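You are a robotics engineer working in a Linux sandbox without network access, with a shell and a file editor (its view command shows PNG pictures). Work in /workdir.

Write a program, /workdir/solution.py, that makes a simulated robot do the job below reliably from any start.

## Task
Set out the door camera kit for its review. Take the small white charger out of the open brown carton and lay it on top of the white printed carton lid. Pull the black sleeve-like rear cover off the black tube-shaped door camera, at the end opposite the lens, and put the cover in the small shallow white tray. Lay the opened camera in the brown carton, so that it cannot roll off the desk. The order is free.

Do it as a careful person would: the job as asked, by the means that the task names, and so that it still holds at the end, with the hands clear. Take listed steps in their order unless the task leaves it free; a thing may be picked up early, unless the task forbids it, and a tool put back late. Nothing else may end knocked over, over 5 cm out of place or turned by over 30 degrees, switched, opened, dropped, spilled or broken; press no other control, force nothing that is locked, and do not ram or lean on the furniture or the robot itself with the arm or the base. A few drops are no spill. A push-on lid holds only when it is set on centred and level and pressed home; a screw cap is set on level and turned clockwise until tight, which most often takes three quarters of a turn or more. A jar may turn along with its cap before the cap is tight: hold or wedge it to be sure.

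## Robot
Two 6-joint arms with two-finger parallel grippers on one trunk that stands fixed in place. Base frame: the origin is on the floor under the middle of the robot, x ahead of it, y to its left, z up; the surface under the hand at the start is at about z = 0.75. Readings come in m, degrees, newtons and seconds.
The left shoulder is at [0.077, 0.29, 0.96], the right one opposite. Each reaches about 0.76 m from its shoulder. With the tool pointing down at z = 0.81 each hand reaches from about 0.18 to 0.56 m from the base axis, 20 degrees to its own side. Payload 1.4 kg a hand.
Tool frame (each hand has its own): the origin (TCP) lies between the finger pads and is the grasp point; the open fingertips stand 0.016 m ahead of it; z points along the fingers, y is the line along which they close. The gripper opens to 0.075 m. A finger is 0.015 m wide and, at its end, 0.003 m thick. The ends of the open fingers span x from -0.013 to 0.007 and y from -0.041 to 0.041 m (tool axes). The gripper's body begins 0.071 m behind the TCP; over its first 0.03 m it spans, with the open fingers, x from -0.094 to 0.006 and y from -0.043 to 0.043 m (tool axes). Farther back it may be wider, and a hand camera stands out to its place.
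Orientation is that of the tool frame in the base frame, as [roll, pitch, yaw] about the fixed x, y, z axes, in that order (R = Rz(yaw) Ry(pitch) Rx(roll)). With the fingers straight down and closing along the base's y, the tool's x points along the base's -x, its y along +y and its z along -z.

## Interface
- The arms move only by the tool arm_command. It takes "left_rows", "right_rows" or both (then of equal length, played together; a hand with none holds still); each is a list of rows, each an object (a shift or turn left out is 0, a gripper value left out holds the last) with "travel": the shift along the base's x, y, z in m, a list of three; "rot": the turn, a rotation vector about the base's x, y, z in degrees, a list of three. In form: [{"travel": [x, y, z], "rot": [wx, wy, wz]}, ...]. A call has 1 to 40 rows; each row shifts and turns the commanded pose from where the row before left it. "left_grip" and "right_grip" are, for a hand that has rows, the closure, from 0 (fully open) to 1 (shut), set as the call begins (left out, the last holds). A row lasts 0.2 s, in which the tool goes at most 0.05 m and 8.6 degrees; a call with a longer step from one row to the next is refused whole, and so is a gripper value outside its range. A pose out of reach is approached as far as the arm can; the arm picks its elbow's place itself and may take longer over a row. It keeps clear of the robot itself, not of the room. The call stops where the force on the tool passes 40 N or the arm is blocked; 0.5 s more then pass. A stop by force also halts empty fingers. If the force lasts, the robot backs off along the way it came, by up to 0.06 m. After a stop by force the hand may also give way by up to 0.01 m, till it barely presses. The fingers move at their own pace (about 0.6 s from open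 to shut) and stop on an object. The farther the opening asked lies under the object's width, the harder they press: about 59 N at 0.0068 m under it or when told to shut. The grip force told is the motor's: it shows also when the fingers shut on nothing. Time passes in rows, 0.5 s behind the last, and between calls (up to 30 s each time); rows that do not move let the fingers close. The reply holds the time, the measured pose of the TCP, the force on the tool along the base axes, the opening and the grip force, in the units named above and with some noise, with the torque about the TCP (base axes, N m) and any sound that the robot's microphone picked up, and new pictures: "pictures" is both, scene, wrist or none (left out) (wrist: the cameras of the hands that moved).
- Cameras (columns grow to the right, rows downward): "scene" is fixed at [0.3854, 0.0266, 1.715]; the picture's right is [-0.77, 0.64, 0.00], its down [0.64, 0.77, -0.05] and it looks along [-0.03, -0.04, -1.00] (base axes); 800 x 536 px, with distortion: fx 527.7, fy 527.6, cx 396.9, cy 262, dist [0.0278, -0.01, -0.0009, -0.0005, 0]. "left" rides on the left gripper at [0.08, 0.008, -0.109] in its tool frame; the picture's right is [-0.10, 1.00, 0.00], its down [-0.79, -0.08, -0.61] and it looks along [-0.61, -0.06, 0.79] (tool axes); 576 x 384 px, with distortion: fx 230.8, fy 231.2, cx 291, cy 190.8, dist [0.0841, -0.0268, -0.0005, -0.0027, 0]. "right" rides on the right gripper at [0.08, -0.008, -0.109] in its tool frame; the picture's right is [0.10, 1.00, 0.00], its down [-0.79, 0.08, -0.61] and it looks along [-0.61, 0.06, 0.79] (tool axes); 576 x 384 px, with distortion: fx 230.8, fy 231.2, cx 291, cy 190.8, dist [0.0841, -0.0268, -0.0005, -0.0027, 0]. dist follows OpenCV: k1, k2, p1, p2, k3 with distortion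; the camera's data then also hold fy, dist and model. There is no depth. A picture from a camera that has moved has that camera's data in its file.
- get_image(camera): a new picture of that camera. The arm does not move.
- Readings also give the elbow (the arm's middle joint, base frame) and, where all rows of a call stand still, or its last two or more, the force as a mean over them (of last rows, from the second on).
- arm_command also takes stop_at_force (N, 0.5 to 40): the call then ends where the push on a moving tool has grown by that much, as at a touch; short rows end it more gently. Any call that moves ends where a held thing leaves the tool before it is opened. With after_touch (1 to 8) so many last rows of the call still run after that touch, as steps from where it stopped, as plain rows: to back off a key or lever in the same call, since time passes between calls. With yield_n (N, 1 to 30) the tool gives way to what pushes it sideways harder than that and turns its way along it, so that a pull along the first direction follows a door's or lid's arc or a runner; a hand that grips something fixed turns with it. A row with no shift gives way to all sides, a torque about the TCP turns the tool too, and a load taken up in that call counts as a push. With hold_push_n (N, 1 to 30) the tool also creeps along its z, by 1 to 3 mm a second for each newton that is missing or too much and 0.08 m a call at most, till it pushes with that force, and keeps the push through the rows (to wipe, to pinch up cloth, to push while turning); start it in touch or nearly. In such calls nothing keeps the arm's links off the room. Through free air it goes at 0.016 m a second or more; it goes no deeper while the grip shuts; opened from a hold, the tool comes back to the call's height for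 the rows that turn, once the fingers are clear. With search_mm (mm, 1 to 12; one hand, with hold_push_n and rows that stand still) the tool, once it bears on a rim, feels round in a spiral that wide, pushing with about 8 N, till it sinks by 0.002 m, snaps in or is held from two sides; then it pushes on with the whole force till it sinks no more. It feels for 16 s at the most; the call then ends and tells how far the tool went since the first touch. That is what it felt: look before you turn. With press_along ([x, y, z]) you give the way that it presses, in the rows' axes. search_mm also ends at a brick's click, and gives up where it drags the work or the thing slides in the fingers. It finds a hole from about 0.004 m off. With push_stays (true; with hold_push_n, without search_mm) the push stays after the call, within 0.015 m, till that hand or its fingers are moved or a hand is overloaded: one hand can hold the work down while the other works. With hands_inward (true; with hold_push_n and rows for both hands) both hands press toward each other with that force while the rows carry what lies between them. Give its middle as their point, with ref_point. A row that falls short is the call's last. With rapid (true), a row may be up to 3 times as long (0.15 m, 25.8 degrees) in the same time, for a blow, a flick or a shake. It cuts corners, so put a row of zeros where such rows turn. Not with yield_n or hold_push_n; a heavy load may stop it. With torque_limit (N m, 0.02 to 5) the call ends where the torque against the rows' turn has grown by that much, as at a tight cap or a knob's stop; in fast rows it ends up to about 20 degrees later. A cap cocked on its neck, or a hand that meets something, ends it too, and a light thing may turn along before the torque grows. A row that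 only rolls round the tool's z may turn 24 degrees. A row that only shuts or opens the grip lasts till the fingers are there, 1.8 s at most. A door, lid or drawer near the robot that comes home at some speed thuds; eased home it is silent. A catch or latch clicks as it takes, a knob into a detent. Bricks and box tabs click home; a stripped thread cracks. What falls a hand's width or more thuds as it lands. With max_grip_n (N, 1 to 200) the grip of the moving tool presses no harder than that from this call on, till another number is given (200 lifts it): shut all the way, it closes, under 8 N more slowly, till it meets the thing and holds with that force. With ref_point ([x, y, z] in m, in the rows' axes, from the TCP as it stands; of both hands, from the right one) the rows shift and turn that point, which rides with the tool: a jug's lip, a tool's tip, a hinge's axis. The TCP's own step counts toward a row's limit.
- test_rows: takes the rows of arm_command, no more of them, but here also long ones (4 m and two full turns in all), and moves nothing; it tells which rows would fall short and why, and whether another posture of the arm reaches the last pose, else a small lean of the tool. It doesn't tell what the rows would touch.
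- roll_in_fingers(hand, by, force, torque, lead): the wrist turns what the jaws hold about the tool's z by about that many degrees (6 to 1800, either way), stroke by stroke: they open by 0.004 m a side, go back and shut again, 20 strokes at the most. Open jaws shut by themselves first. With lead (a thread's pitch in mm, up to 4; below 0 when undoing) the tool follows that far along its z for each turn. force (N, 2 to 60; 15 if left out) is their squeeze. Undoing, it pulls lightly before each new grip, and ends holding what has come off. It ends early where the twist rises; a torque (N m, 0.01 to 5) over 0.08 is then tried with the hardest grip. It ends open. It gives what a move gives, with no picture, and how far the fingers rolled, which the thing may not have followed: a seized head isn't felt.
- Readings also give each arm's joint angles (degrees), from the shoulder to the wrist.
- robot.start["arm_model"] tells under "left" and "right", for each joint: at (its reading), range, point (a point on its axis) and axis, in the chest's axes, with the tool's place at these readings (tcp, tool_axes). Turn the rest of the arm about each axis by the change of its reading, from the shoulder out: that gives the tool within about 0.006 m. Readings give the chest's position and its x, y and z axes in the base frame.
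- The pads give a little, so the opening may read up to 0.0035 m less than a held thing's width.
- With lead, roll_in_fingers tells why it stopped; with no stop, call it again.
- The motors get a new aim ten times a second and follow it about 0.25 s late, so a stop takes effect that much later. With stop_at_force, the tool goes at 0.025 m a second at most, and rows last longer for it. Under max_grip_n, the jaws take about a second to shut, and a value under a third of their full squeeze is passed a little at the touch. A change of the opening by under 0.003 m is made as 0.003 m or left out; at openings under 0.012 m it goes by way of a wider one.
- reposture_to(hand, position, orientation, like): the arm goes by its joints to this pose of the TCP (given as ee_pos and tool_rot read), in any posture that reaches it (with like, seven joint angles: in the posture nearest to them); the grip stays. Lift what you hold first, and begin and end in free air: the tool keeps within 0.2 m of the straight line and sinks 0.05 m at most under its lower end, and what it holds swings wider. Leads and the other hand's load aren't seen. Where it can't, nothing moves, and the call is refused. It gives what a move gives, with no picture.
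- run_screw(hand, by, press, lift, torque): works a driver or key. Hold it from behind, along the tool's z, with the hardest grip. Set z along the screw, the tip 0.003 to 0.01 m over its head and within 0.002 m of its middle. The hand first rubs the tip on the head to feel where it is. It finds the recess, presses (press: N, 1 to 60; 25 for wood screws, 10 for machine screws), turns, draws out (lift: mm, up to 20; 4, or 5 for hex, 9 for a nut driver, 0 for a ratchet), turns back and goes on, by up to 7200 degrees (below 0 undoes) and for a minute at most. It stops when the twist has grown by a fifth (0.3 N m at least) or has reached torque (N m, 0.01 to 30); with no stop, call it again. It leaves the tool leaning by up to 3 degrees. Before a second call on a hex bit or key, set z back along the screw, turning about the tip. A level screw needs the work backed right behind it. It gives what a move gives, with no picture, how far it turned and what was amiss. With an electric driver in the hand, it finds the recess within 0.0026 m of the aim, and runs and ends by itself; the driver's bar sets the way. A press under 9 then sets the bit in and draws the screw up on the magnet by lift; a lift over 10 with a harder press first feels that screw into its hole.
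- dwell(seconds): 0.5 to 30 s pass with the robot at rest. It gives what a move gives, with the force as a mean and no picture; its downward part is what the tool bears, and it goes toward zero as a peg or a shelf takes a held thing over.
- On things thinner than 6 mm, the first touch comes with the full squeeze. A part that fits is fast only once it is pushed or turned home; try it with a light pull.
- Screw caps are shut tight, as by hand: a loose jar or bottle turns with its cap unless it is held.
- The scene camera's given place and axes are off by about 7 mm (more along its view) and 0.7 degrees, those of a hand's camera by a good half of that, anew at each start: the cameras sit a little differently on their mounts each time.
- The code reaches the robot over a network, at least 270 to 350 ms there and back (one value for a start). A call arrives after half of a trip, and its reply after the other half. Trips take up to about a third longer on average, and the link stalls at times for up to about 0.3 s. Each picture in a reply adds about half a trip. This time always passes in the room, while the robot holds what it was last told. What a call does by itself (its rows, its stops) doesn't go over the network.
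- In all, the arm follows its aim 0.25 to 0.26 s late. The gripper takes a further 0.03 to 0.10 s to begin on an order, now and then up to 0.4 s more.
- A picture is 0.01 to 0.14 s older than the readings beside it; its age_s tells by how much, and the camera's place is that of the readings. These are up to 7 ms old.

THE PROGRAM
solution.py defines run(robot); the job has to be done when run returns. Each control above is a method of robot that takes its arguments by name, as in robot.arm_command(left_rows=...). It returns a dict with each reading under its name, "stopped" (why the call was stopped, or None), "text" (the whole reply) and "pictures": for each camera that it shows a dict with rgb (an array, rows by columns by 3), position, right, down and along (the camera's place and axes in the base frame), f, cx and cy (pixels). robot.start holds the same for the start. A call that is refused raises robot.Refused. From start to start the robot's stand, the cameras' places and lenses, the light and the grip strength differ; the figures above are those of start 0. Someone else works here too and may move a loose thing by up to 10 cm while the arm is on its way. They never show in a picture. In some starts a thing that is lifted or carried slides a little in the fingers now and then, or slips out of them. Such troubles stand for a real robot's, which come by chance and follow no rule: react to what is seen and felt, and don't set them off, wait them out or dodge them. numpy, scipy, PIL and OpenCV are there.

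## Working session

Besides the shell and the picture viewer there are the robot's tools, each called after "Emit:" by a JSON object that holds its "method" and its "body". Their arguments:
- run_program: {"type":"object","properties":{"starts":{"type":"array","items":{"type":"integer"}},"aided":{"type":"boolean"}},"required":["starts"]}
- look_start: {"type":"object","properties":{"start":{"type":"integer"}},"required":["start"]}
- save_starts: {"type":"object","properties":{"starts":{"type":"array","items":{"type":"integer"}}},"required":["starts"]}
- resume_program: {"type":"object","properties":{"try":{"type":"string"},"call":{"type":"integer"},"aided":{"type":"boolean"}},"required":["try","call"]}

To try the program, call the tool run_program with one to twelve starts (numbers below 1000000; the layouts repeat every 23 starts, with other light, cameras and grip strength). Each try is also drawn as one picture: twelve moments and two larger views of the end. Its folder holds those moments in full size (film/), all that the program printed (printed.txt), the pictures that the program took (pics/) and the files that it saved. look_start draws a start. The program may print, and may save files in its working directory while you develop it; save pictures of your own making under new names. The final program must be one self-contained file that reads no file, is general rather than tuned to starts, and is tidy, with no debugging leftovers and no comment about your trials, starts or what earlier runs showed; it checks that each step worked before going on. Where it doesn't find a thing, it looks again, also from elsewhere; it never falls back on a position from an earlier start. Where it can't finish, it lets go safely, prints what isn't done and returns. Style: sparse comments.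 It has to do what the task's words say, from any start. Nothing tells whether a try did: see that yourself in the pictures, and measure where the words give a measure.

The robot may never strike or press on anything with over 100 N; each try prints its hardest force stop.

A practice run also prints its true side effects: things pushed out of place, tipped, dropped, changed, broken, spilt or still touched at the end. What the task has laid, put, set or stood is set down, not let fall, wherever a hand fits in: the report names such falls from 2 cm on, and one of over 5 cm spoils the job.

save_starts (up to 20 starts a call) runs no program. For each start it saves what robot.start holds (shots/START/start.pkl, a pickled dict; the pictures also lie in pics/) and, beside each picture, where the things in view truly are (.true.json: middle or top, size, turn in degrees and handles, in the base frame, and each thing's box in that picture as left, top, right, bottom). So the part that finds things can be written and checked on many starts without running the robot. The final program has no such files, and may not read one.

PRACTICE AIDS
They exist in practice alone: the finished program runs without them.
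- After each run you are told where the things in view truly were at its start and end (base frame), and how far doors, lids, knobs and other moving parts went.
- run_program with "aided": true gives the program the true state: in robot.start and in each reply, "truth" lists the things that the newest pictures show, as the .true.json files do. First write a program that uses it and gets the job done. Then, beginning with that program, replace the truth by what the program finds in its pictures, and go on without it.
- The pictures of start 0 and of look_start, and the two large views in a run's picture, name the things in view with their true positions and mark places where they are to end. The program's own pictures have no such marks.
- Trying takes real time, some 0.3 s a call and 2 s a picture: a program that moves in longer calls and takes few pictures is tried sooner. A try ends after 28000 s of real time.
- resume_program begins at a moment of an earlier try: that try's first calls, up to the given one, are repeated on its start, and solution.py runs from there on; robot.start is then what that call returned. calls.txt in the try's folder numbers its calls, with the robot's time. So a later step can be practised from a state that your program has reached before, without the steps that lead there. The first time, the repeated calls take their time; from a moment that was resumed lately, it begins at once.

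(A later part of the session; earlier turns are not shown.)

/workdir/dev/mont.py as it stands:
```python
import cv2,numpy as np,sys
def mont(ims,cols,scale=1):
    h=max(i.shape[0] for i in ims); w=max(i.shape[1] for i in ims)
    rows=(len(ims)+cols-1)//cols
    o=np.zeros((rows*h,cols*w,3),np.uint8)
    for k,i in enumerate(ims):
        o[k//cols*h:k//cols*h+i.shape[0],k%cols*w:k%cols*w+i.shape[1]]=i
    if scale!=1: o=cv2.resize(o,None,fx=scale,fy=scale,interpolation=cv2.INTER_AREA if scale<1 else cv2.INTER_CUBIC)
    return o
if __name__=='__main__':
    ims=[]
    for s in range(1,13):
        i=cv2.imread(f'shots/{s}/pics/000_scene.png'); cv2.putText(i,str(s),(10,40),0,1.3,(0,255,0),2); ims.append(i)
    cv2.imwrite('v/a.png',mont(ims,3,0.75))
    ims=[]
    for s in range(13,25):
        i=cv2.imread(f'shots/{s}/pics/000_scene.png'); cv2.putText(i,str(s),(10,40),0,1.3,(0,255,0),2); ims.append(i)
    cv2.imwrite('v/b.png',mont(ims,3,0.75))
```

View /workdir/v/a.png

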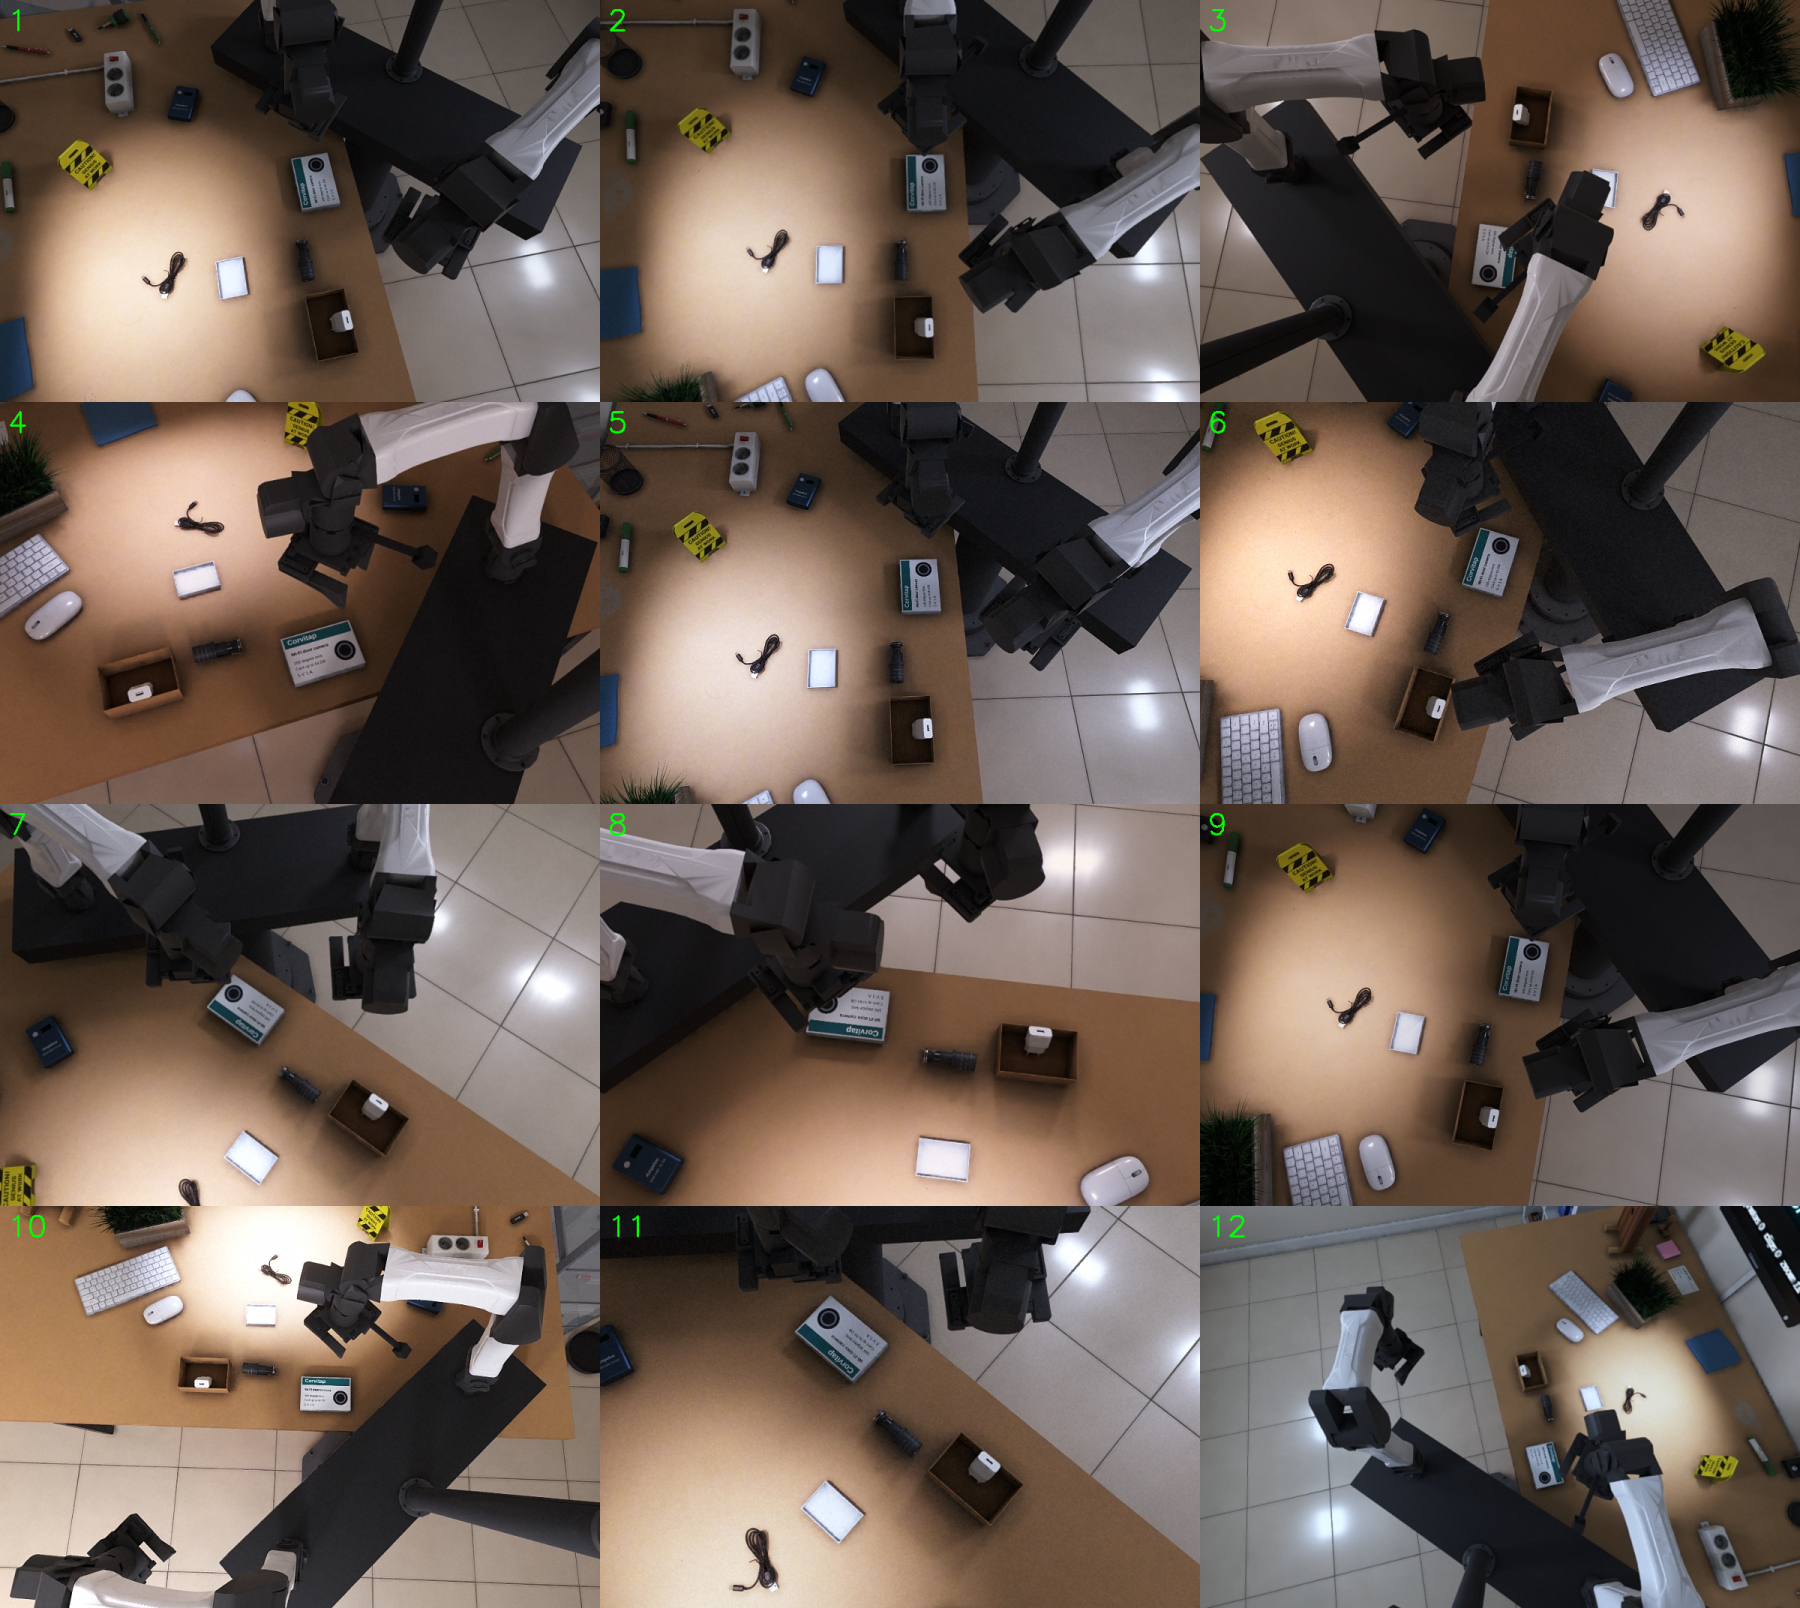

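View /workdir/v/b.png

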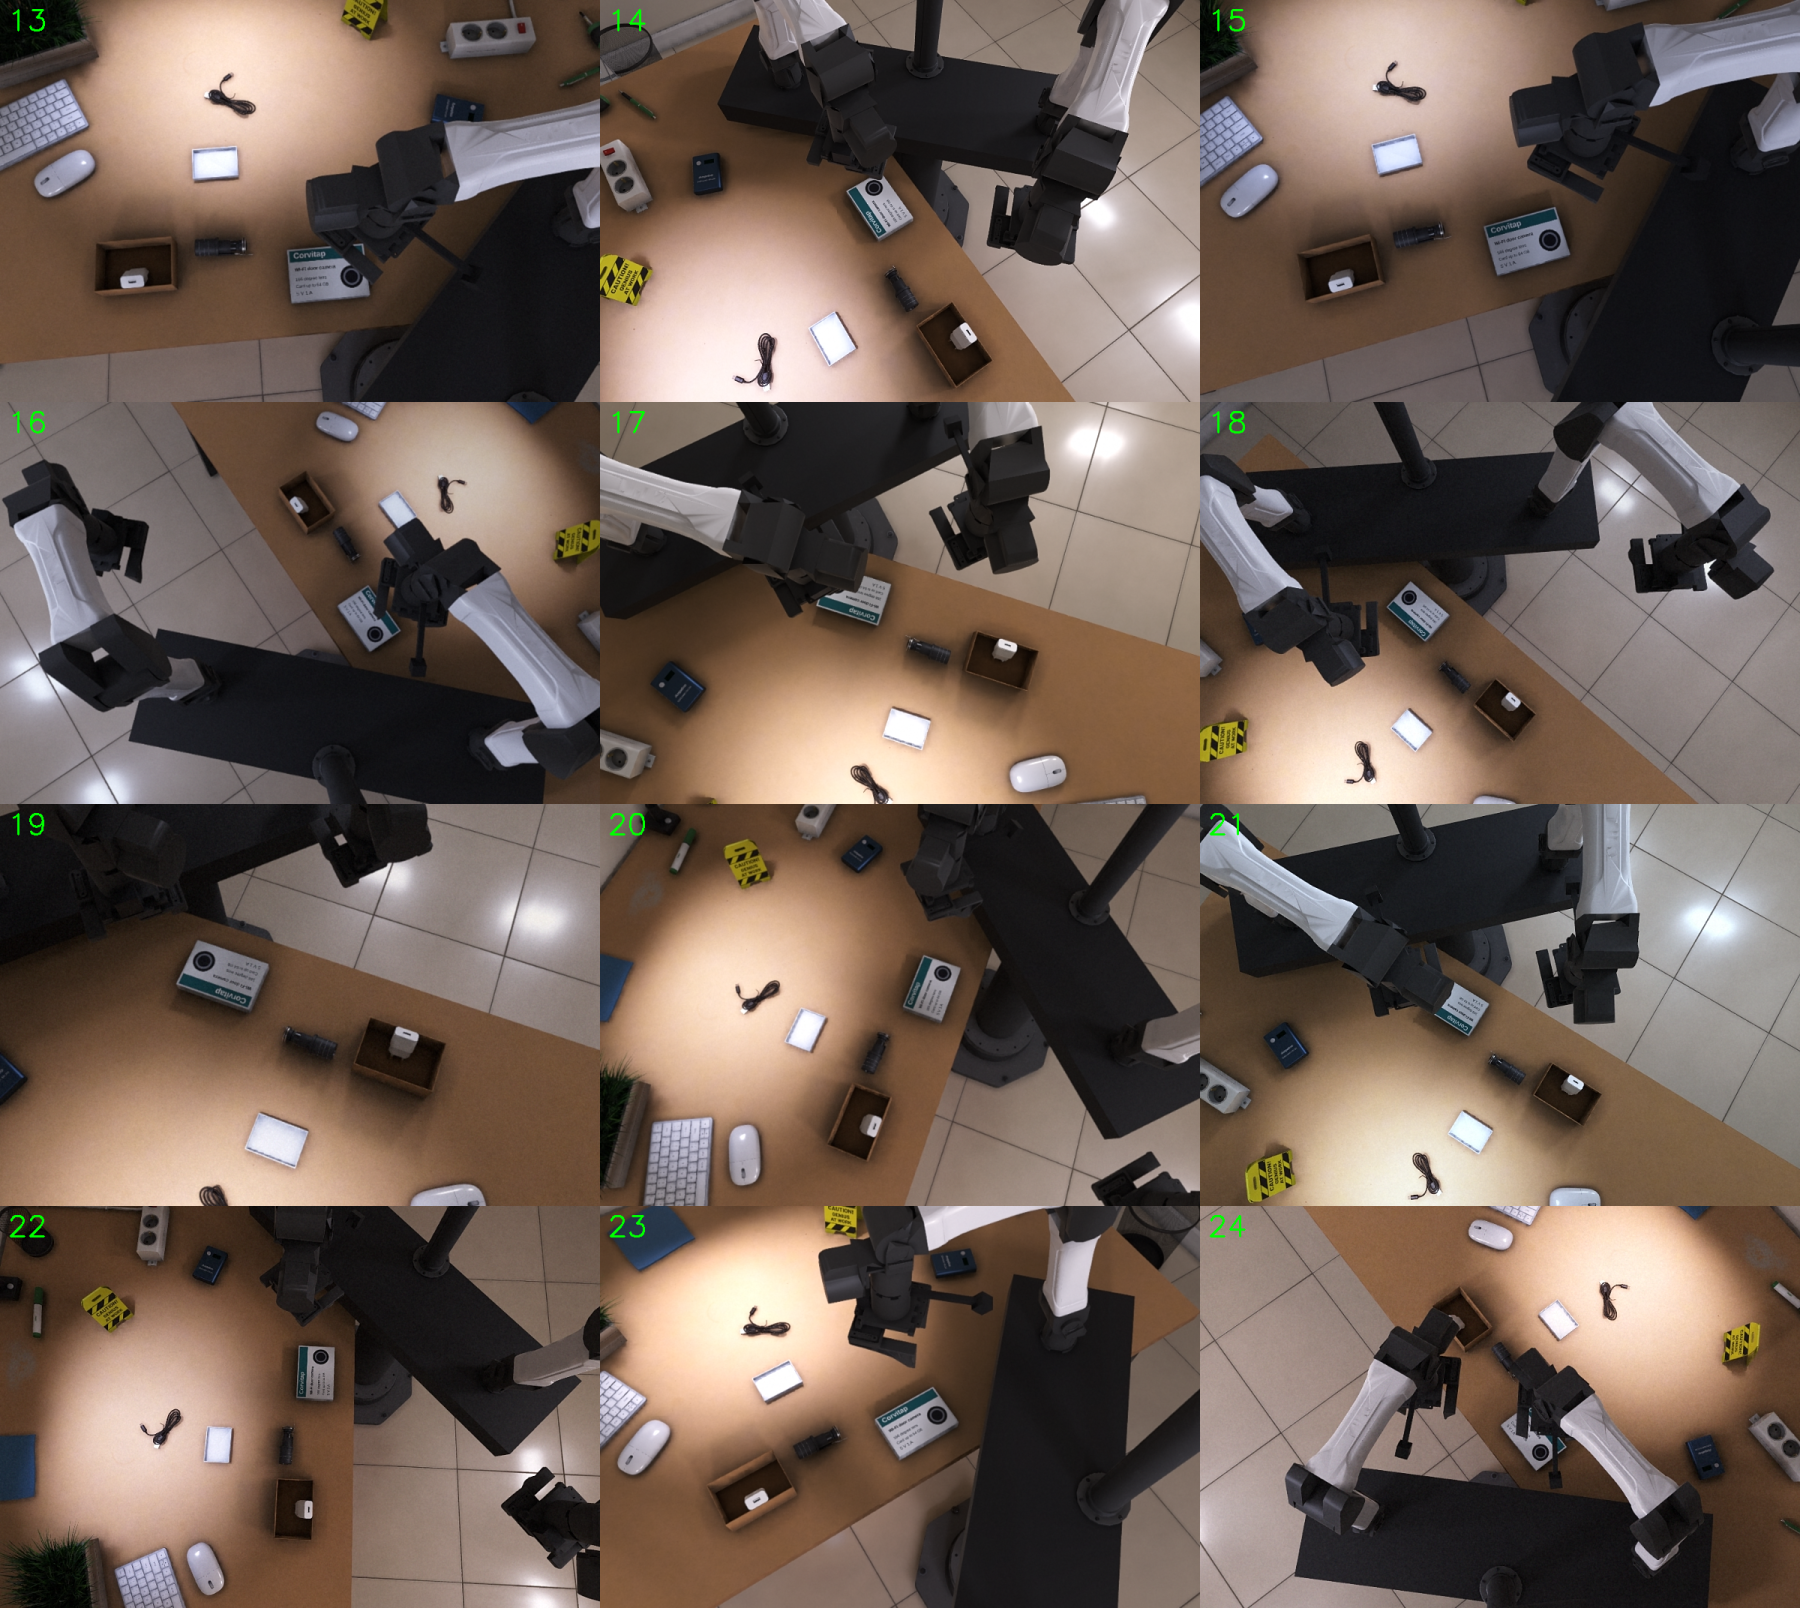

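```bash
cd /workdir; cat > dev/zoom.py <<'E'
import cv2,numpy as np,json
from mont import mont
ims=[]
for n,pad in (('door camera',45),('camera carton',60)):
  for s in (11,19,13,14,8,15):
    t={x['name']:x for x in json.load(open(f'shots/{s}/pics/000_scene.true.json'))['things']}
    b=t[n]['box']; cx,cy=(b[0]+b[2])//2,(b[1]+b[3])//2
    i=cv2.imread(f'shots/{s}/pics/000_scene.png')
    c=i[cy-pad:cy+pad,cx-pad:cx+pad]
    c=(255*(c/255.)**0.6).astype(np.uint8)
    ims.append(cv2.resize(c,(450,450),interpolation=cv2.INTER_CUBIC))
cv2.imwrite('v/a.png',mont(ims,3))
E
PYTHONPATH=dev python3 dev/zoom.py; for s in 0 11 12 24; do cat shots/$s/pics/000_scene.json; echo; cat shots/$s/pics/000_left.json; echo; done
```

```text
{"position": [0.3854, 0.0266, 1.715], "right": [-0.7691, 0.6392, 0.0], "down": [0.6385, 0.7682, -0.0472], "along": [-0.0302, -0.0363, -0.9989], "f": 527.7, "cx": 396.9, "cy": 262.0, "fy": 527.6, "dist": [0.0278, -0.01, -0.0009, -0.0005, 0], "model": "radial", "age_s": 0.026}
{"position": [0.2246, 0.1447, 1.101], "right": [0.1007, 0.9949, -0.0089], "down": [0.7894, -0.0744, 0.6093], "along": [0.6055, -0.0684, -0.7928], "f": 230.8, "cx": 291.0, "cy": 190.8, "fy": 231.2, "dist": [0.0841, -0.0268, -0.0005, -0.0027, 0], "model": "radial", "age_s": 0.042}
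{"position": [0.6675, 0.073, 1.6791], "right": [0.0614, 0.9981, 0.0], "down": [0.9673, -0.0595, -0.2466], "along": [-0.2461, 0.0151, -0.9691], "f": 725.5, "cx": 396.9, "cy": 262.0, "fy": 725.4, "dist": [0.0278, -0.01, -0.0009, -0.0005, 0], "model": "radial", "age_s": 0.031}
{"position": [0.2534, 0.2198, 1.1006], "right": [0.098, 0.9952, 0.0044], "down": [0.7844, -0.0799, 0.6151], "along": [0.6125, -0.0568, -0.7885], "f": 230.8, "cx": 291.0, "cy": 190.8, "fy": 231.2, "dist": [0.0841, -0.0268, -0.0005, -0.0027, 0], "model": "radial", "age_s": 0.02}
{"position": [0.1461, 0.0687, 1.7352], "right": [0.5257, -0.8507, 0.0], "down": [-0.8166, -0.5046, -0.2802], "along": [0.2384, 0.1473, -0.9599], "f": 383.3, "cx": 396.9, "cy": 262.0, "fy": 383.3, "dist": [0.0278, -0.01, -0.0009, -0.0005, 0], "model": "radial", "age_s": 0.102}
{"position": [0.1614, 0.4924, 1.099], "right": [0.0984, 0.9951, 0.0101], "down": [0.7894, -0.0842, 0.6081], "along": [0.6059, -0.0519, -0.7938], "f": 230.8, "cx": 291.0, "cy": 190.8, "fy": 231.2, "dist": [0.0841, -0.0268, -0.0005, -0.0027, 0], "model": "radial", "age_s": 0.114}
{"position": [0.1372, 0.033, 2.0394], "right": [0.1233, -0.9924, 0.0], "down": [-0.9795, -0.1217, -0.1606], "along": [0.1593, 0.0198, -0.987], "f": 725.5, "cx": 396.9, "cy": 262.0, "fy": 725.4, "dist": [0.0278, -0.01, -0.0009, -0.0005, 0], "model": "radial", "age_s": 0.047}
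{"position": [0.1973, 0.1936, 1.1423], "right": [0.0988, 0.9951, -0.0074], "down": [0.7854, -0.0734, 0.6146], "along": [0.611, -0.0664, -0.7888], "f": 230.8, "cx": 291.0, "cy": 190.8, "fy": 231.2, "dist": [0.0841, -0.0268, -0.0005, -0.0027, 0], "model": "radial", "age_s": 0.029}Traceback (most recent call last):
  File "/workdir/dev/zoom.py", line 1, in <module>
    import cv2,numpy as np,json
ModuleNotFoundError: No module named 'cv2'
```

View /workdir/v/a.png

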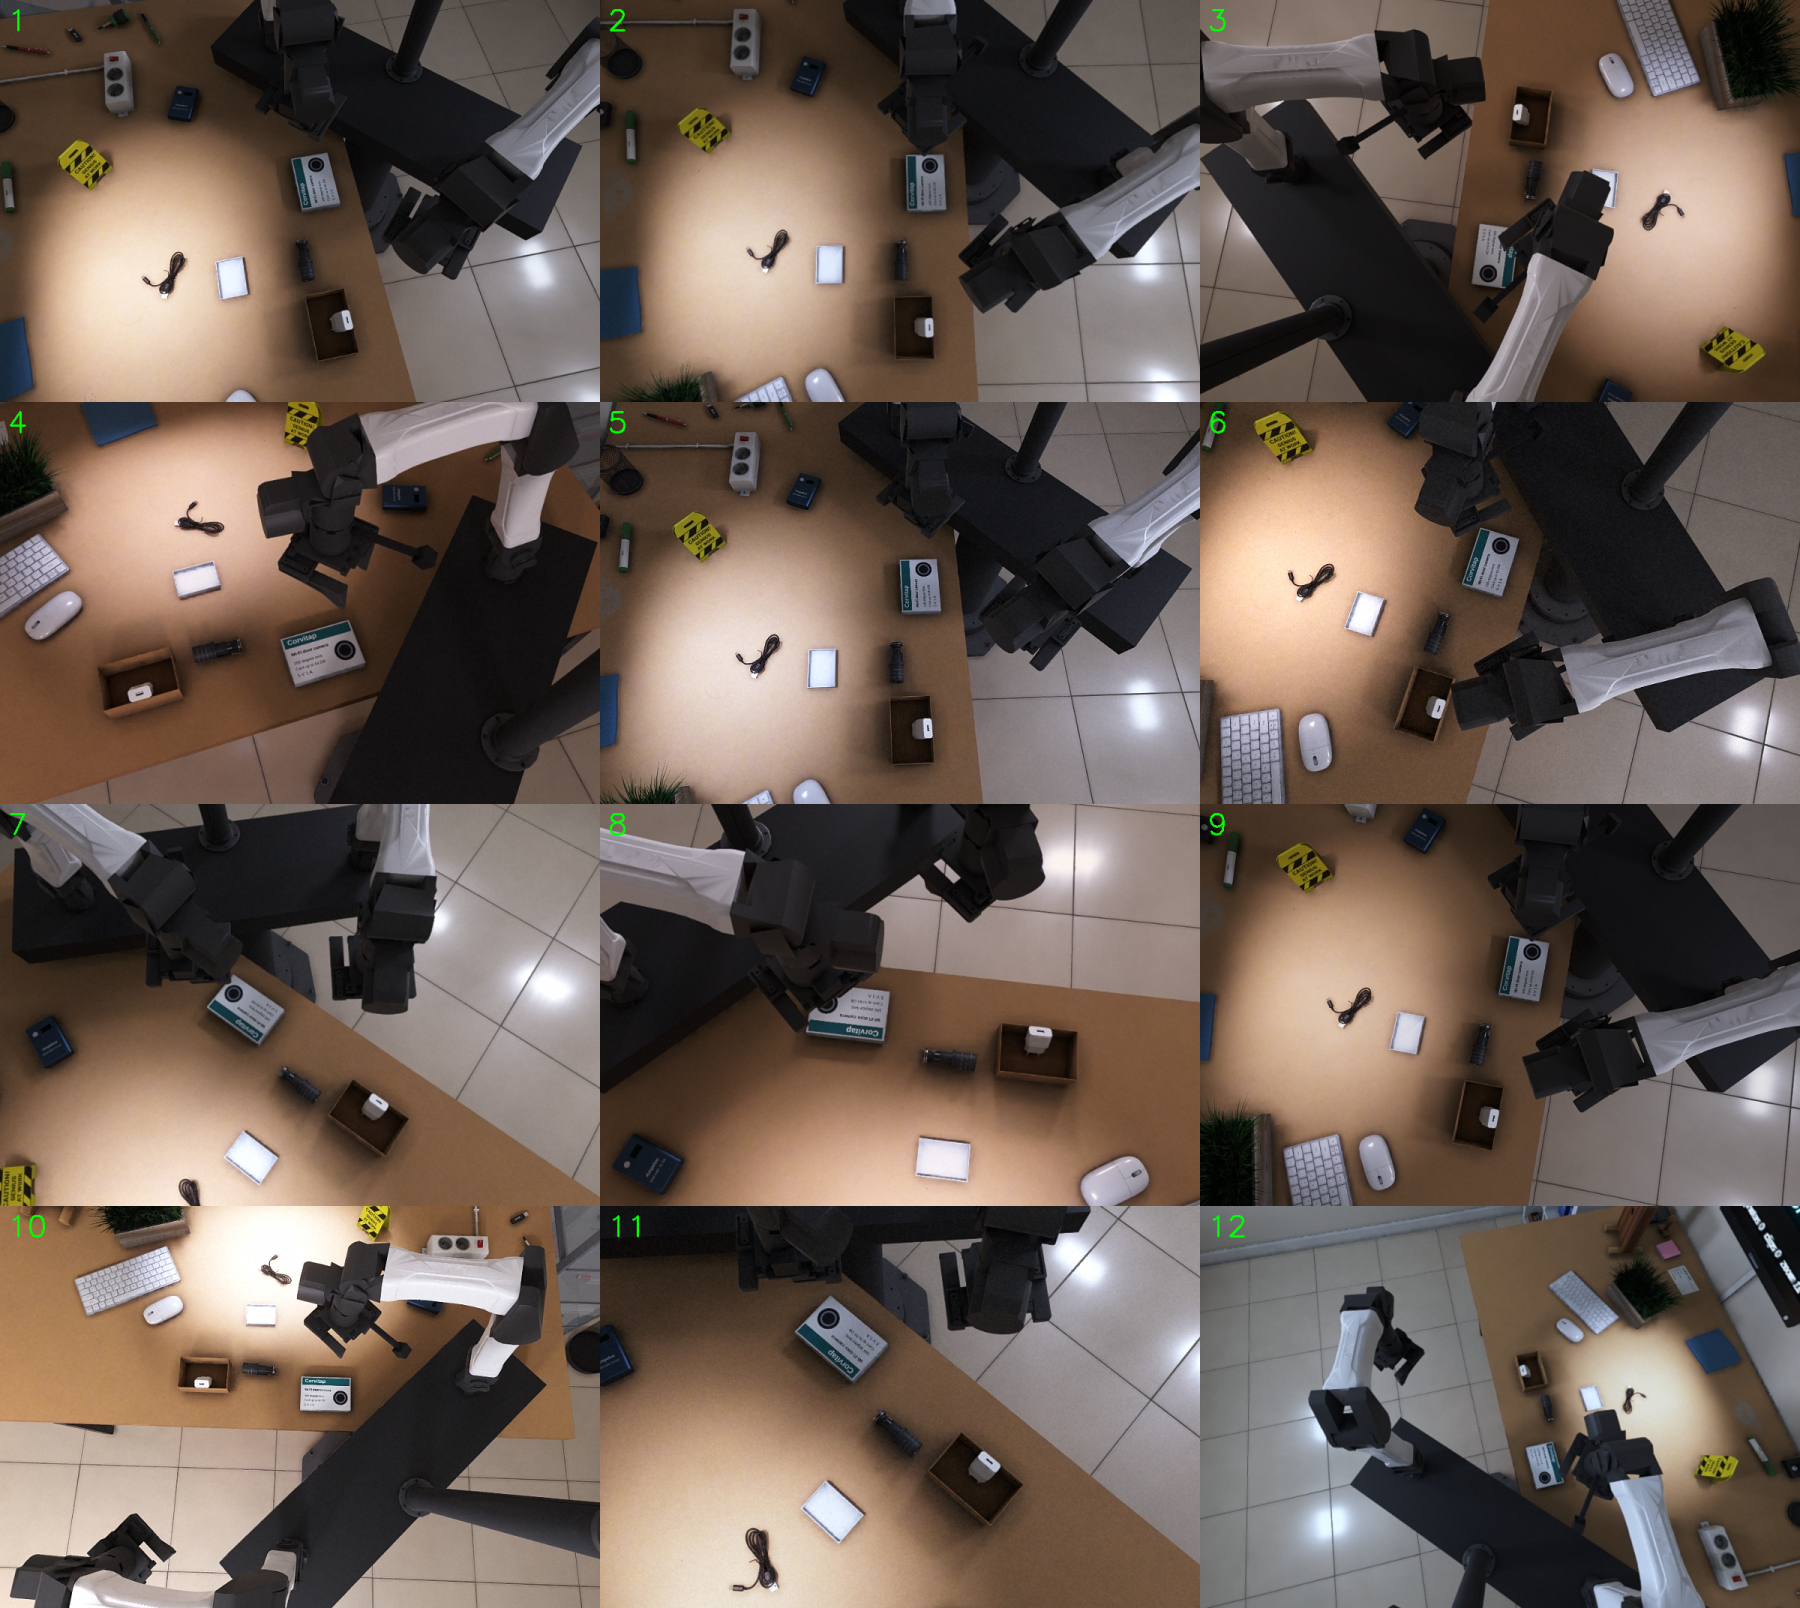

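```bash
cd /workdir; echo $PYTHONPATH; python3 dev/zoom.py && cp v/a.png v/z1.png
```

```text
(no output)
```

View /workdir/v/z1.png

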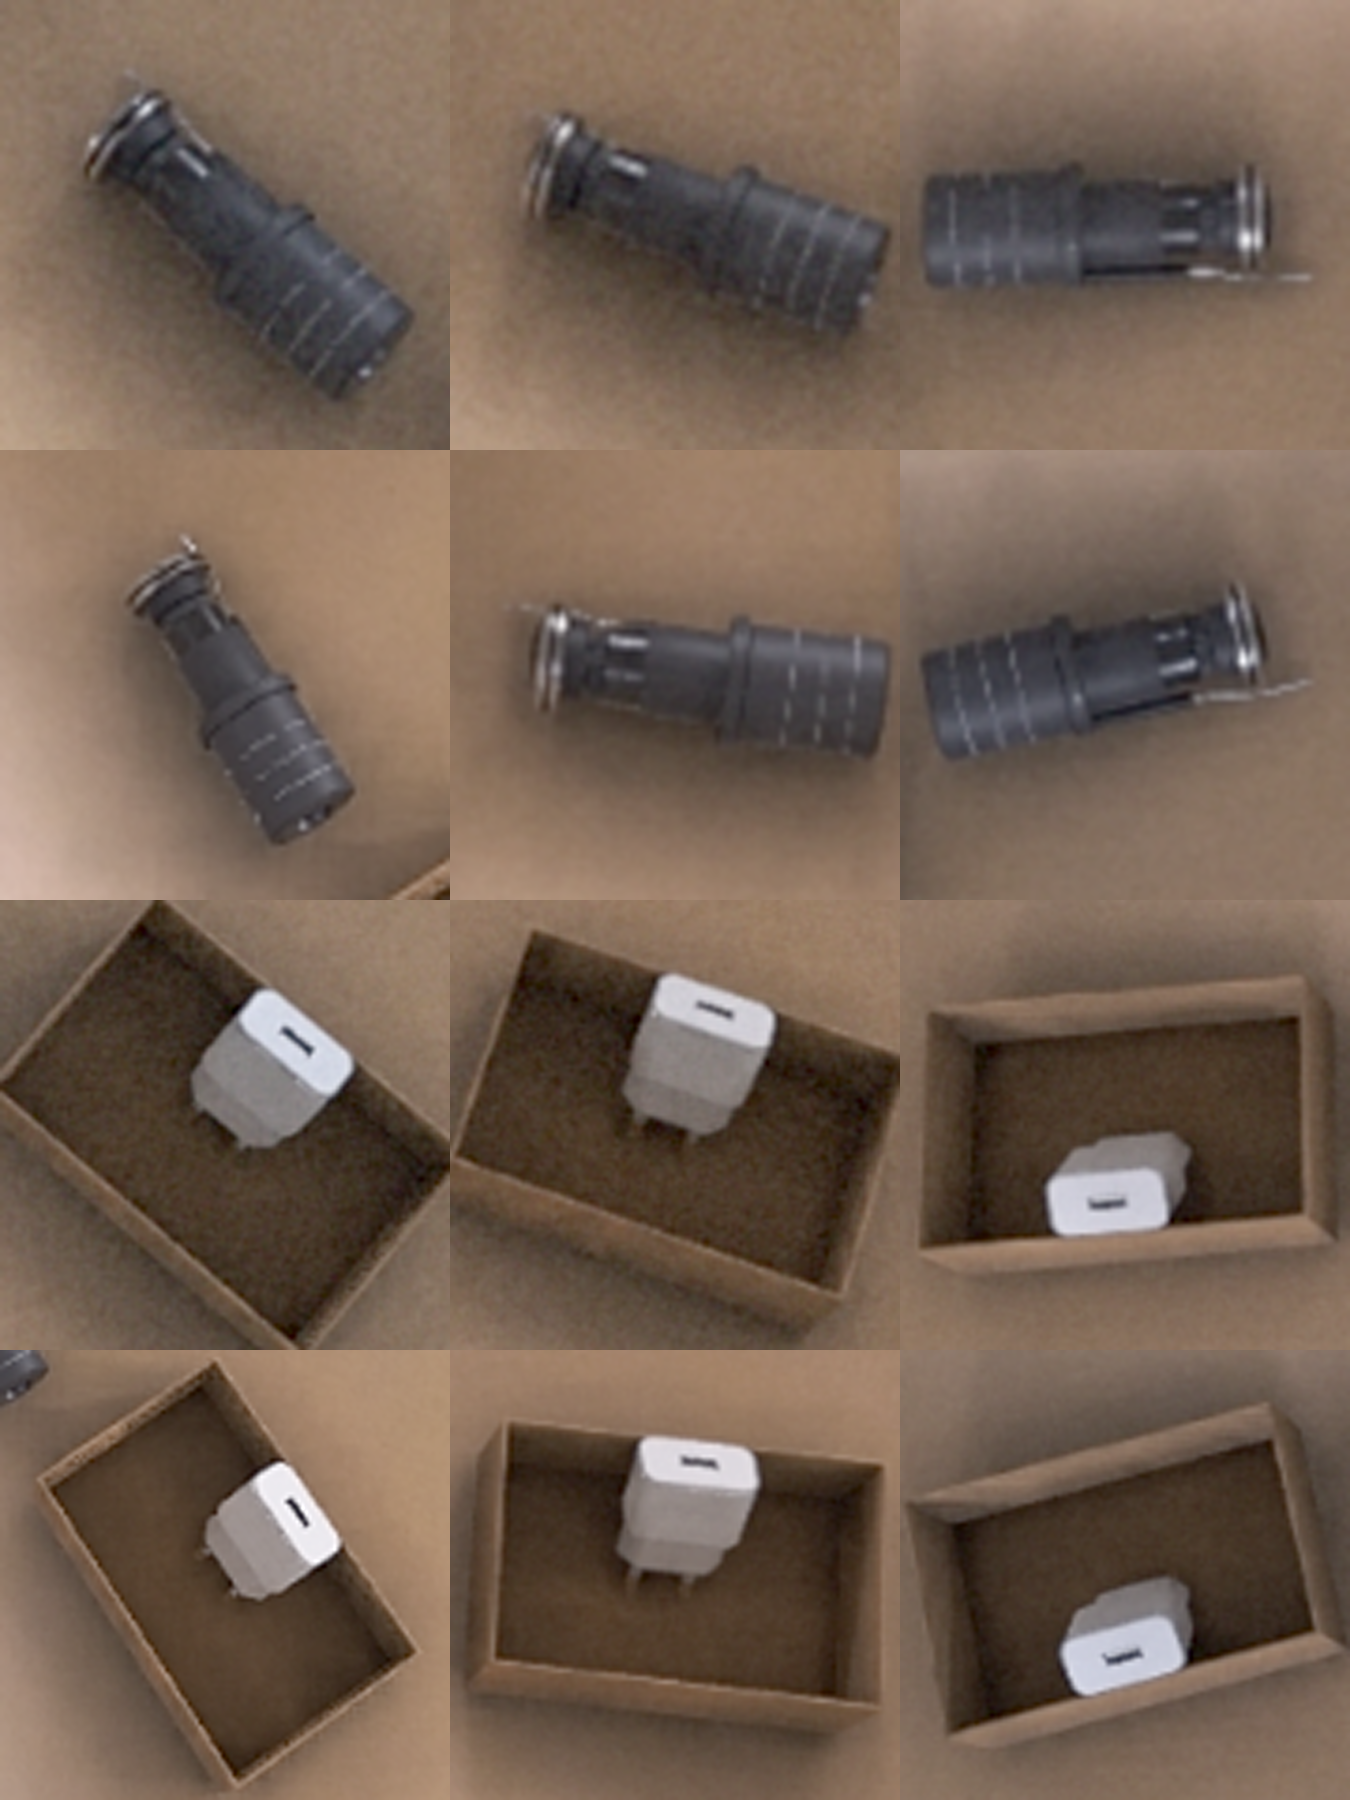

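```bash
cd /workdir; cat > dev/kin0.py <<'E'
import pickle,numpy as np
from scipy.spatial.transform import Rotation as Rot
np.set_printoptions(precision=4,suppress=True)
for s in (0,4,13):
  st=pickle.load(open(f'shots/{s}/start.pkl','rb'))
  for h in ('left','right'):
    m=st['arm_model'][h]
    P=np.array(m['point']);A=np.array(m['axis']);at=np.array(m['at'])
    q=np.array([0,0,0,90,0,90,0.])
    R=np.eye(3);t=np.zeros(3);out=[]
    for i in range(7):
        out.append((R@P[i]+t,R@A[i]))
        if np.linalg.norm(A[i])>0:
            r=Rot.from_rotvec(A[i]/np.linalg.norm(A[i])*np.radians(q[i]-at[i])).as_matrix()
            t=t+R@(P[i]-r@P[i]);R=R@r
    print(s,h)
    for o in out: print('  ',*o)
    print('  tcp',R@np.array(m['tcp'])+t,(R@np.array(m['tool_axes']).T).T.ravel())
E
python3 dev/kin0.py
```

```text
0 left
   [ 0.06    0.3    -0.0409] [ 0.  0. -1.]
   [0.08 0.3  0.  ] [0. 1. 0.]
   [0.08 0.3  0.  ] [0. 0. 0.]
   [0.08  0.3   0.264] [ 0.  1. -0.]
   [0.3251 0.3    0.324 ] [0. 1. 0.]
   [0.3991 0.3    0.3635] [ 0.0002 -0.      1.    ]
   [0.4344 0.3    0.3239] [-1.     -0.      0.0001]
  tcp [0.5654 0.2999 0.2799] [-0.0001  0.0001 -1.     -0.      1.      0.0001  1.      0.     -0.0001]
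0 right
   [ 0.06   -0.3    -0.0409] [0. 0. 1.]
   [ 0.0799 -0.3    -0.    ] [-0.  1.  0.]
   [ 0.0799 -0.3    -0.    ] [0. 0. 0.]
   [ 0.0801 -0.3     0.264 ] [-0.  1.  0.]
   [ 0.3251 -0.3     0.324 ] [-0.  1. -0.]
   [ 0.399  -0.3     0.3634] [-0.0002 -0.     -1.    ]
   [ 0.4344 -0.3     0.3239] [ 1.     -0.     -0.0002]
  tcp [ 0.5654 -0.3     0.2799] [-0.0001  0.     -1.      0.      1.      0.      1.     -0.     -0.0002]
4 left
   [ 0.06    0.3    -0.0409] [ 0.  0. -1.]
   [ 0.08  0.3  -0.  ] [-0.  1.  0.]
   [ 0.08  0.3  -0.  ] [0. 0. 0.]
   [0.08   0.2999 0.264 ] [-0.  1.  0.]
   [0.325  0.3    0.3239] [-0.  1. -0.]
   [0.3989 0.3    0.3634] [0.     0.     1.0001]
   [0.4343 0.3    0.324 ] [-1.     -0.0001  0.    ]
  tcp [0.5652 0.3    0.28  ] [-0.     -0.0001 -1.     -0.0001  1.     -0.      1.      0.0001 -0.    ]
4 right
   [ 0.06   -0.3    -0.0409] [0. 0. 1.]
   [ 0.08 -0.3  -0.  ] [0.0001 1.     0.    ]
   [ 0.08 -0.3  -0.  ] [0. 0. 0.]
   [ 0.08  -0.3    0.264] [0.0001 1.     0.    ]
   [ 0.325 -0.3    0.324] [0.0001 1.     0.    ]
   [ 0.399  -0.3     0.3635] [ 0.0001 -0.0001 -1.    ]
   [ 0.4343 -0.3     0.324 ] [ 1.     -0.0001  0.    ]
  tcp [ 0.5653 -0.3     0.28  ] [ 0.0001 -0.0001 -1.      0.      1.     -0.0001  1.     -0.0001  0.    ]
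13 left
   [ 0.06    0.3    -0.0409] [ 0.  0. -1.]
   [0.08 0.3  0.  ] [-0.0001  1.      0.    ]
   [0.08 0.3  0.  ] [0. 0. 0.]
   [0.08  0.3   0.264] [-0.0001  1.      0.    ]
   [0.325 0.3   0.324] [-0.0001  1.      0.    ]
   [0.399  0.3    0.3635] [-0. -0.  1.]
   [0.4343 0.3    0.324 ] [-1. -0.  0.]
  tcp [0.5652 0.3    0.28  ] [-0.0001  0.     -1.     -0.      1.      0.0001  1.      0.     -0.    ]
13 right
   [ 0.06   -0.3    -0.0409] [0. 0. 1.]
   [ 0.08 -0.3   0.  ] [-0.0001  1.      0.    ]
   [ 0.08 -0.3   0.  ] [0. 0. 0.]
   [ 0.0801 -0.3     0.264 ] [-0.0001  1.      0.    ]
   [ 0.325 -0.3    0.324] [-0.0001  1.      0.    ]
   [ 0.3991 -0.3     0.3635] [-0.0001 -0.0001 -1.    ]
   [ 0.4343 -0.3     0.324 ] [ 1.      0.0001 -0.0001]
  tcp [ 0.5654 -0.3     0.28  ] [-0.     -0.0001 -1.     -0.0001  1.     -0.0001  1.      0.0001 -0.0001]
```

```bash
cd /workdir; cat > dev/lib0.py <<'E'
import math, pickle
import numpy as np
from scipy.spatial.transform import Rotation as Rot
np.set_printoptions(precision=4,suppress=True,linewidth=160)
DOWN = np.diag([-1.0, 1.0, -1.0])
R0 = np.array([[0,0,1],[0,1,0],[-1,0,0.]])
LIM = np.array([[-148,173],[-88,118],[2,175],[-88,88],[2,178],[-118,118.]])
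def tool(h,a=0,b=0):
    return Rot.from_euler('ZXY',[h,b,-a],degrees=True).as_matrix()@DOWN
def ik(hand,p,R):
    s=1 if hand=='left' else -1
    W=np.asarray(p)-R@[0.044,0,0.1663]
    dx,dy=W[0]-0.06,W[1]-0.3*s
    az=math.atan2(dy,dx)
    M=Rot.from_euler('z',-az).as_matrix()@R@R0.T
    phi=math.asin(np.clip(M[1,0],-1,1)); th=math.atan2(-M[2,0],M[0,0]); psi=math.atan2(-M[1,2],M[1,1])
    r=math.hypot(dx,dy)-0.02-0.074*math.cos(th); z=W[2]-0.96+0.074*math.sin(th)
    L1,L2=0.264,0.2522
    d=math.hypot(r,z)
    c=(d*d-L1*L1-L2*L2)/(2*L1*L2)
    if abs(c)>1: return None
    e=math.acos(c)
    j2=math.atan2(r,z)-math.atan2(L2*math.sin(e),L1+L2*math.cos(e))
    j4=math.degrees(e)+13.76; j2=math.degrees(j2)
    return np.array([-s*math.degrees(az),j2,j4,math.degrees(th)-j2-j4+90,90+s*math.degrees(phi),-s*math.degrees(psi)])
def margin(hand,p,R):
    q=ik(hand,p,R)
    if q is None: return -99
    m=np.minimum(q-LIM[:,0],LIM[:,1]-q); m[2]=min(q[2]-25,175-q[2])
    return m.min()
def rpy(r): return Rot.from_euler('xyz',r,degrees=True).as_matrix()
def rv(Ra,Rb): return Rot.from_matrix(Ra@Rb.T).as_rotvec(degrees=True)
class Bot:
    def __init__(s,robot):
        s.r=robot; s.last=robot.start; s.log=[]
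        s.cmd={h:(np.array(s.last[h+'_ee_pos']),rpy(s.last[h+'_tool_rot'])) for h in ('left','right')}
    def pose(s,h): return np.array(s.last[h+'_ee_pos']),rpy(s.last[h+'_tool_rot'])
    def rows(s,h,p,R,n):
        p0,R0=s.cmd[h]
        return [{'travel':((np.array(p)-p0)/n).tolist(),'rot':(rv(R,R0)/n).tolist()}]*n
    def move(s,step=0.03,grips={},tag='',**kw):
        tg={h:kw.pop(h) for h in ('left','right') if h in kw}
        n=1
        for h,(p,R) in tg.items():
            p0,R0=s.cmd[h]
            n=max(n,math.ceil(np.linalg.norm(p-p0)/step),math.ceil(np.linalg.norm(rv(R,R0))/7))
        n=min(n,40)
        for h,(p,R) in tg.items():
            kw[h+'_rows']=s.rows(h,p,R,n)
        for h,g in grips.items(): kw[h+'_grip']=g
        s.last=s.r.arm_command(**kw)
        for h,(p,R) in tg.items():
            s.cmd[h]=(np.array(p),R)
            pm,Rm=s.pose(h)
            print(tag,h,'t',s.last['clock'],'p',pm,'err',(pm-p)*1000,rv(Rm,R).round(1),'F',s.last[h+'_wrist_force'],'op',s.last[h+'_opening'],s.last[h+'_gripper_force'],'q',s.last[h+'_joint angles'],s.last['stopped'])
        s.log.append((tag,s.last))
        return s.last
    def save(s,n='log.pkl'): pickle.dump(s.log,open(n,'wb'))
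E
cat > dev/e1.py <<'E'
def run(robot):
    b=Bot(robot)
    T={t['name']:t for t in robot.start['truth']} if isinstance(robot.start['truth'],list) else robot.start['truth']
    print(type(robot.start['truth']))
    c=np.array(T['door camera']['centre'])
    d=np.array([math.cos(math.radians(41)),math.sin(math.radians(41)),0])
    w=c-0.012*d
    try:
        b.move(right=(np.array([0.28,-0.40,1.0]),tool(-10)),left=(np.array([0.35,0.15,0.95]),tool(20)),tag='clear',pictures='scene')
        print(b.last['text'])
        for z,a in ((0.90,0),(0.85,0),(0.81,0),(0.81,20)):
            b.move(left=(np.array([w[0],w[1],z]),tool(41,a)),tag='hov',pictures='wrist')
        b.move(left=(np.array([w[0],w[1],0.82]),tool(-49,25)),tag='side',pictures='wrist')
        b.move(left=(np.array([w[0]+0.02,w[1]-0.02,0.81]),tool(-49,35)),tag='side',pictures='wrist')
        b.move(left=(np.array([0.50,0.12,0.90]),tool(-45,20)),tag='chg',pictures='wrist')
        b.move(left=(np.array([0.52,0.13,0.84]),tool(-45,20)),tag='chg',pictures='both')
        b.move(left=(np.array([0.42,0.03,0.92]),tool(0,0)),tag='show')
        b.move(right=(np.array([0.42,-0.12,0.95]),tool(70,30)),tag='lookleft',pictures='wrist')
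        b.move(right=(np.array([0.42,-0.10,0.93]),tool(80,40)),left=(np.array([0.42,0.03,0.92]),tool(0,0)),grips={'left':0.68,'right':0.0},tag='lookleft',pictures='wrist')
        b.move(left=(np.array([0.42,0.03,0.92]),tool(0,0)),grips={'left':1.0},tag='shut',pictures='wrist')
        b.move(left=(np.array([0.42,0.03,0.92]),tool(0,0)),tag='shut',pictures='wrist')
        print(b.last['text'])
        r=robot.test_rows(left_rows=[{'travel':[0,-0.12,0]}]); print(r)
    finally: b.save()
E
cat dev/lib0.py dev/e1.py > solution.py
cat > dev/t.py <<'E'
from lib0 import *
st=pickle.load(open('shots/0/start.pkl','rb'))
for h in ('left','right'): print(ik(h,st[h+'_ee_pos'],rpy(st[h+'_tool_rot'])),st[h+'_joint angles'])
w=np.array([0.458,-0.026,0])
for h,p,R in [('right',[0.28,-0.40,1.0],tool(-10)),('left',[0.35,0.15,0.95],tool(20))]+[('left',w+[0,0,z],tool(41,a)) for z,a in ((0.90,0),(0.85,0),(0.81,0),(0.81,20))]+[('left',w+[0,0,0.82],tool(-49,25)),('left',[0.5,0.12,0.9],tool(-45,20)),('left',[0.52,0.13,0.84],tool(-45,20)),('left',[.42,.03,.92],tool(0,0)),('right',[.42,-.12,.95],tool(70,30)),('right',[.42,-.1,.93],tool(80,40))]:
    print(h,p,ik(h,p,R))
E
python3 dev/t.py
```

```text
[29.5106 12.925  87.5099 79.4947 89.4661 29.3118] [29.6, 12.9, 0.0, 87.5, 79.5, 89.5, 29.4]
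[27.5093  9.6904 86.606  83.4742 89.5557 27.3102] [27.5, 9.7, 0.0, 86.6, 83.5, 89.6, 27.3]
right [0.28, -0.4, 1.0] [-22.233    2.7855  97.1978  80.0167  90.     -12.233 ]
left [0.35, 0.15, 0.95] [22.1601 19.0816 89.0432 71.8752 90.     42.1601]
left [ 0.458 -0.026  0.9  ] None
left [ 0.458 -0.026  0.85 ] None
left [ 0.458 -0.026  0.81 ] [34.5697 72.4356 28.9085 78.6559 90.     75.5697]
left [ 0.458 -0.026  0.81 ] [ 41.034   63.8789  44.6587  68.5748 109.7989  81.53  ]
left [ 0.458 -0.026  0.82 ] [38.7163 47.6064 74.9887 32.7585 85.6731 -9.3381]
left [0.5, 0.12, 0.9] [ 21.5027  39.1174  69.9464  52.4777  82.1624 -22.2219]
left [0.52, 0.13, 0.84] [ 19.5014  45.7094  72.4524  43.6519  81.5332 -24.1411]
left [0.42, 0.03, 0.92] [33.7555 56.2371 35.2569 88.506  90.     33.7555]
right [0.42, -0.12, 0.95] [ 21.7776  16.2579  93.9579  48.7448  68.1074 -44.1086]
right [0.42, -0.1, 0.93] [ 20.2209  16.7528 100.5247  39.8258  56.2599 -52.7505]
```

```bash
cd /workdir; sed -i 's/for z,a in ((0.90,0),(0.85,0),(0.81,0),(0.81,20)):/for z,a,bb in ((0.88,0,-15),(0.84,0,-12),(0.81,0,-10),(0.81,20,-10)):/; s/tool(41,a))/tool(41,a,bb))/; s/np.array(\[0.42,0.03,0.92\]),tool(0,0)/np.array([0.42,0.03,0.90]),tool(0,0,-5)/g' dev/e1.py; cat dev/lib0.py dev/e1.py > solution.py
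```

```text
(no output)
```

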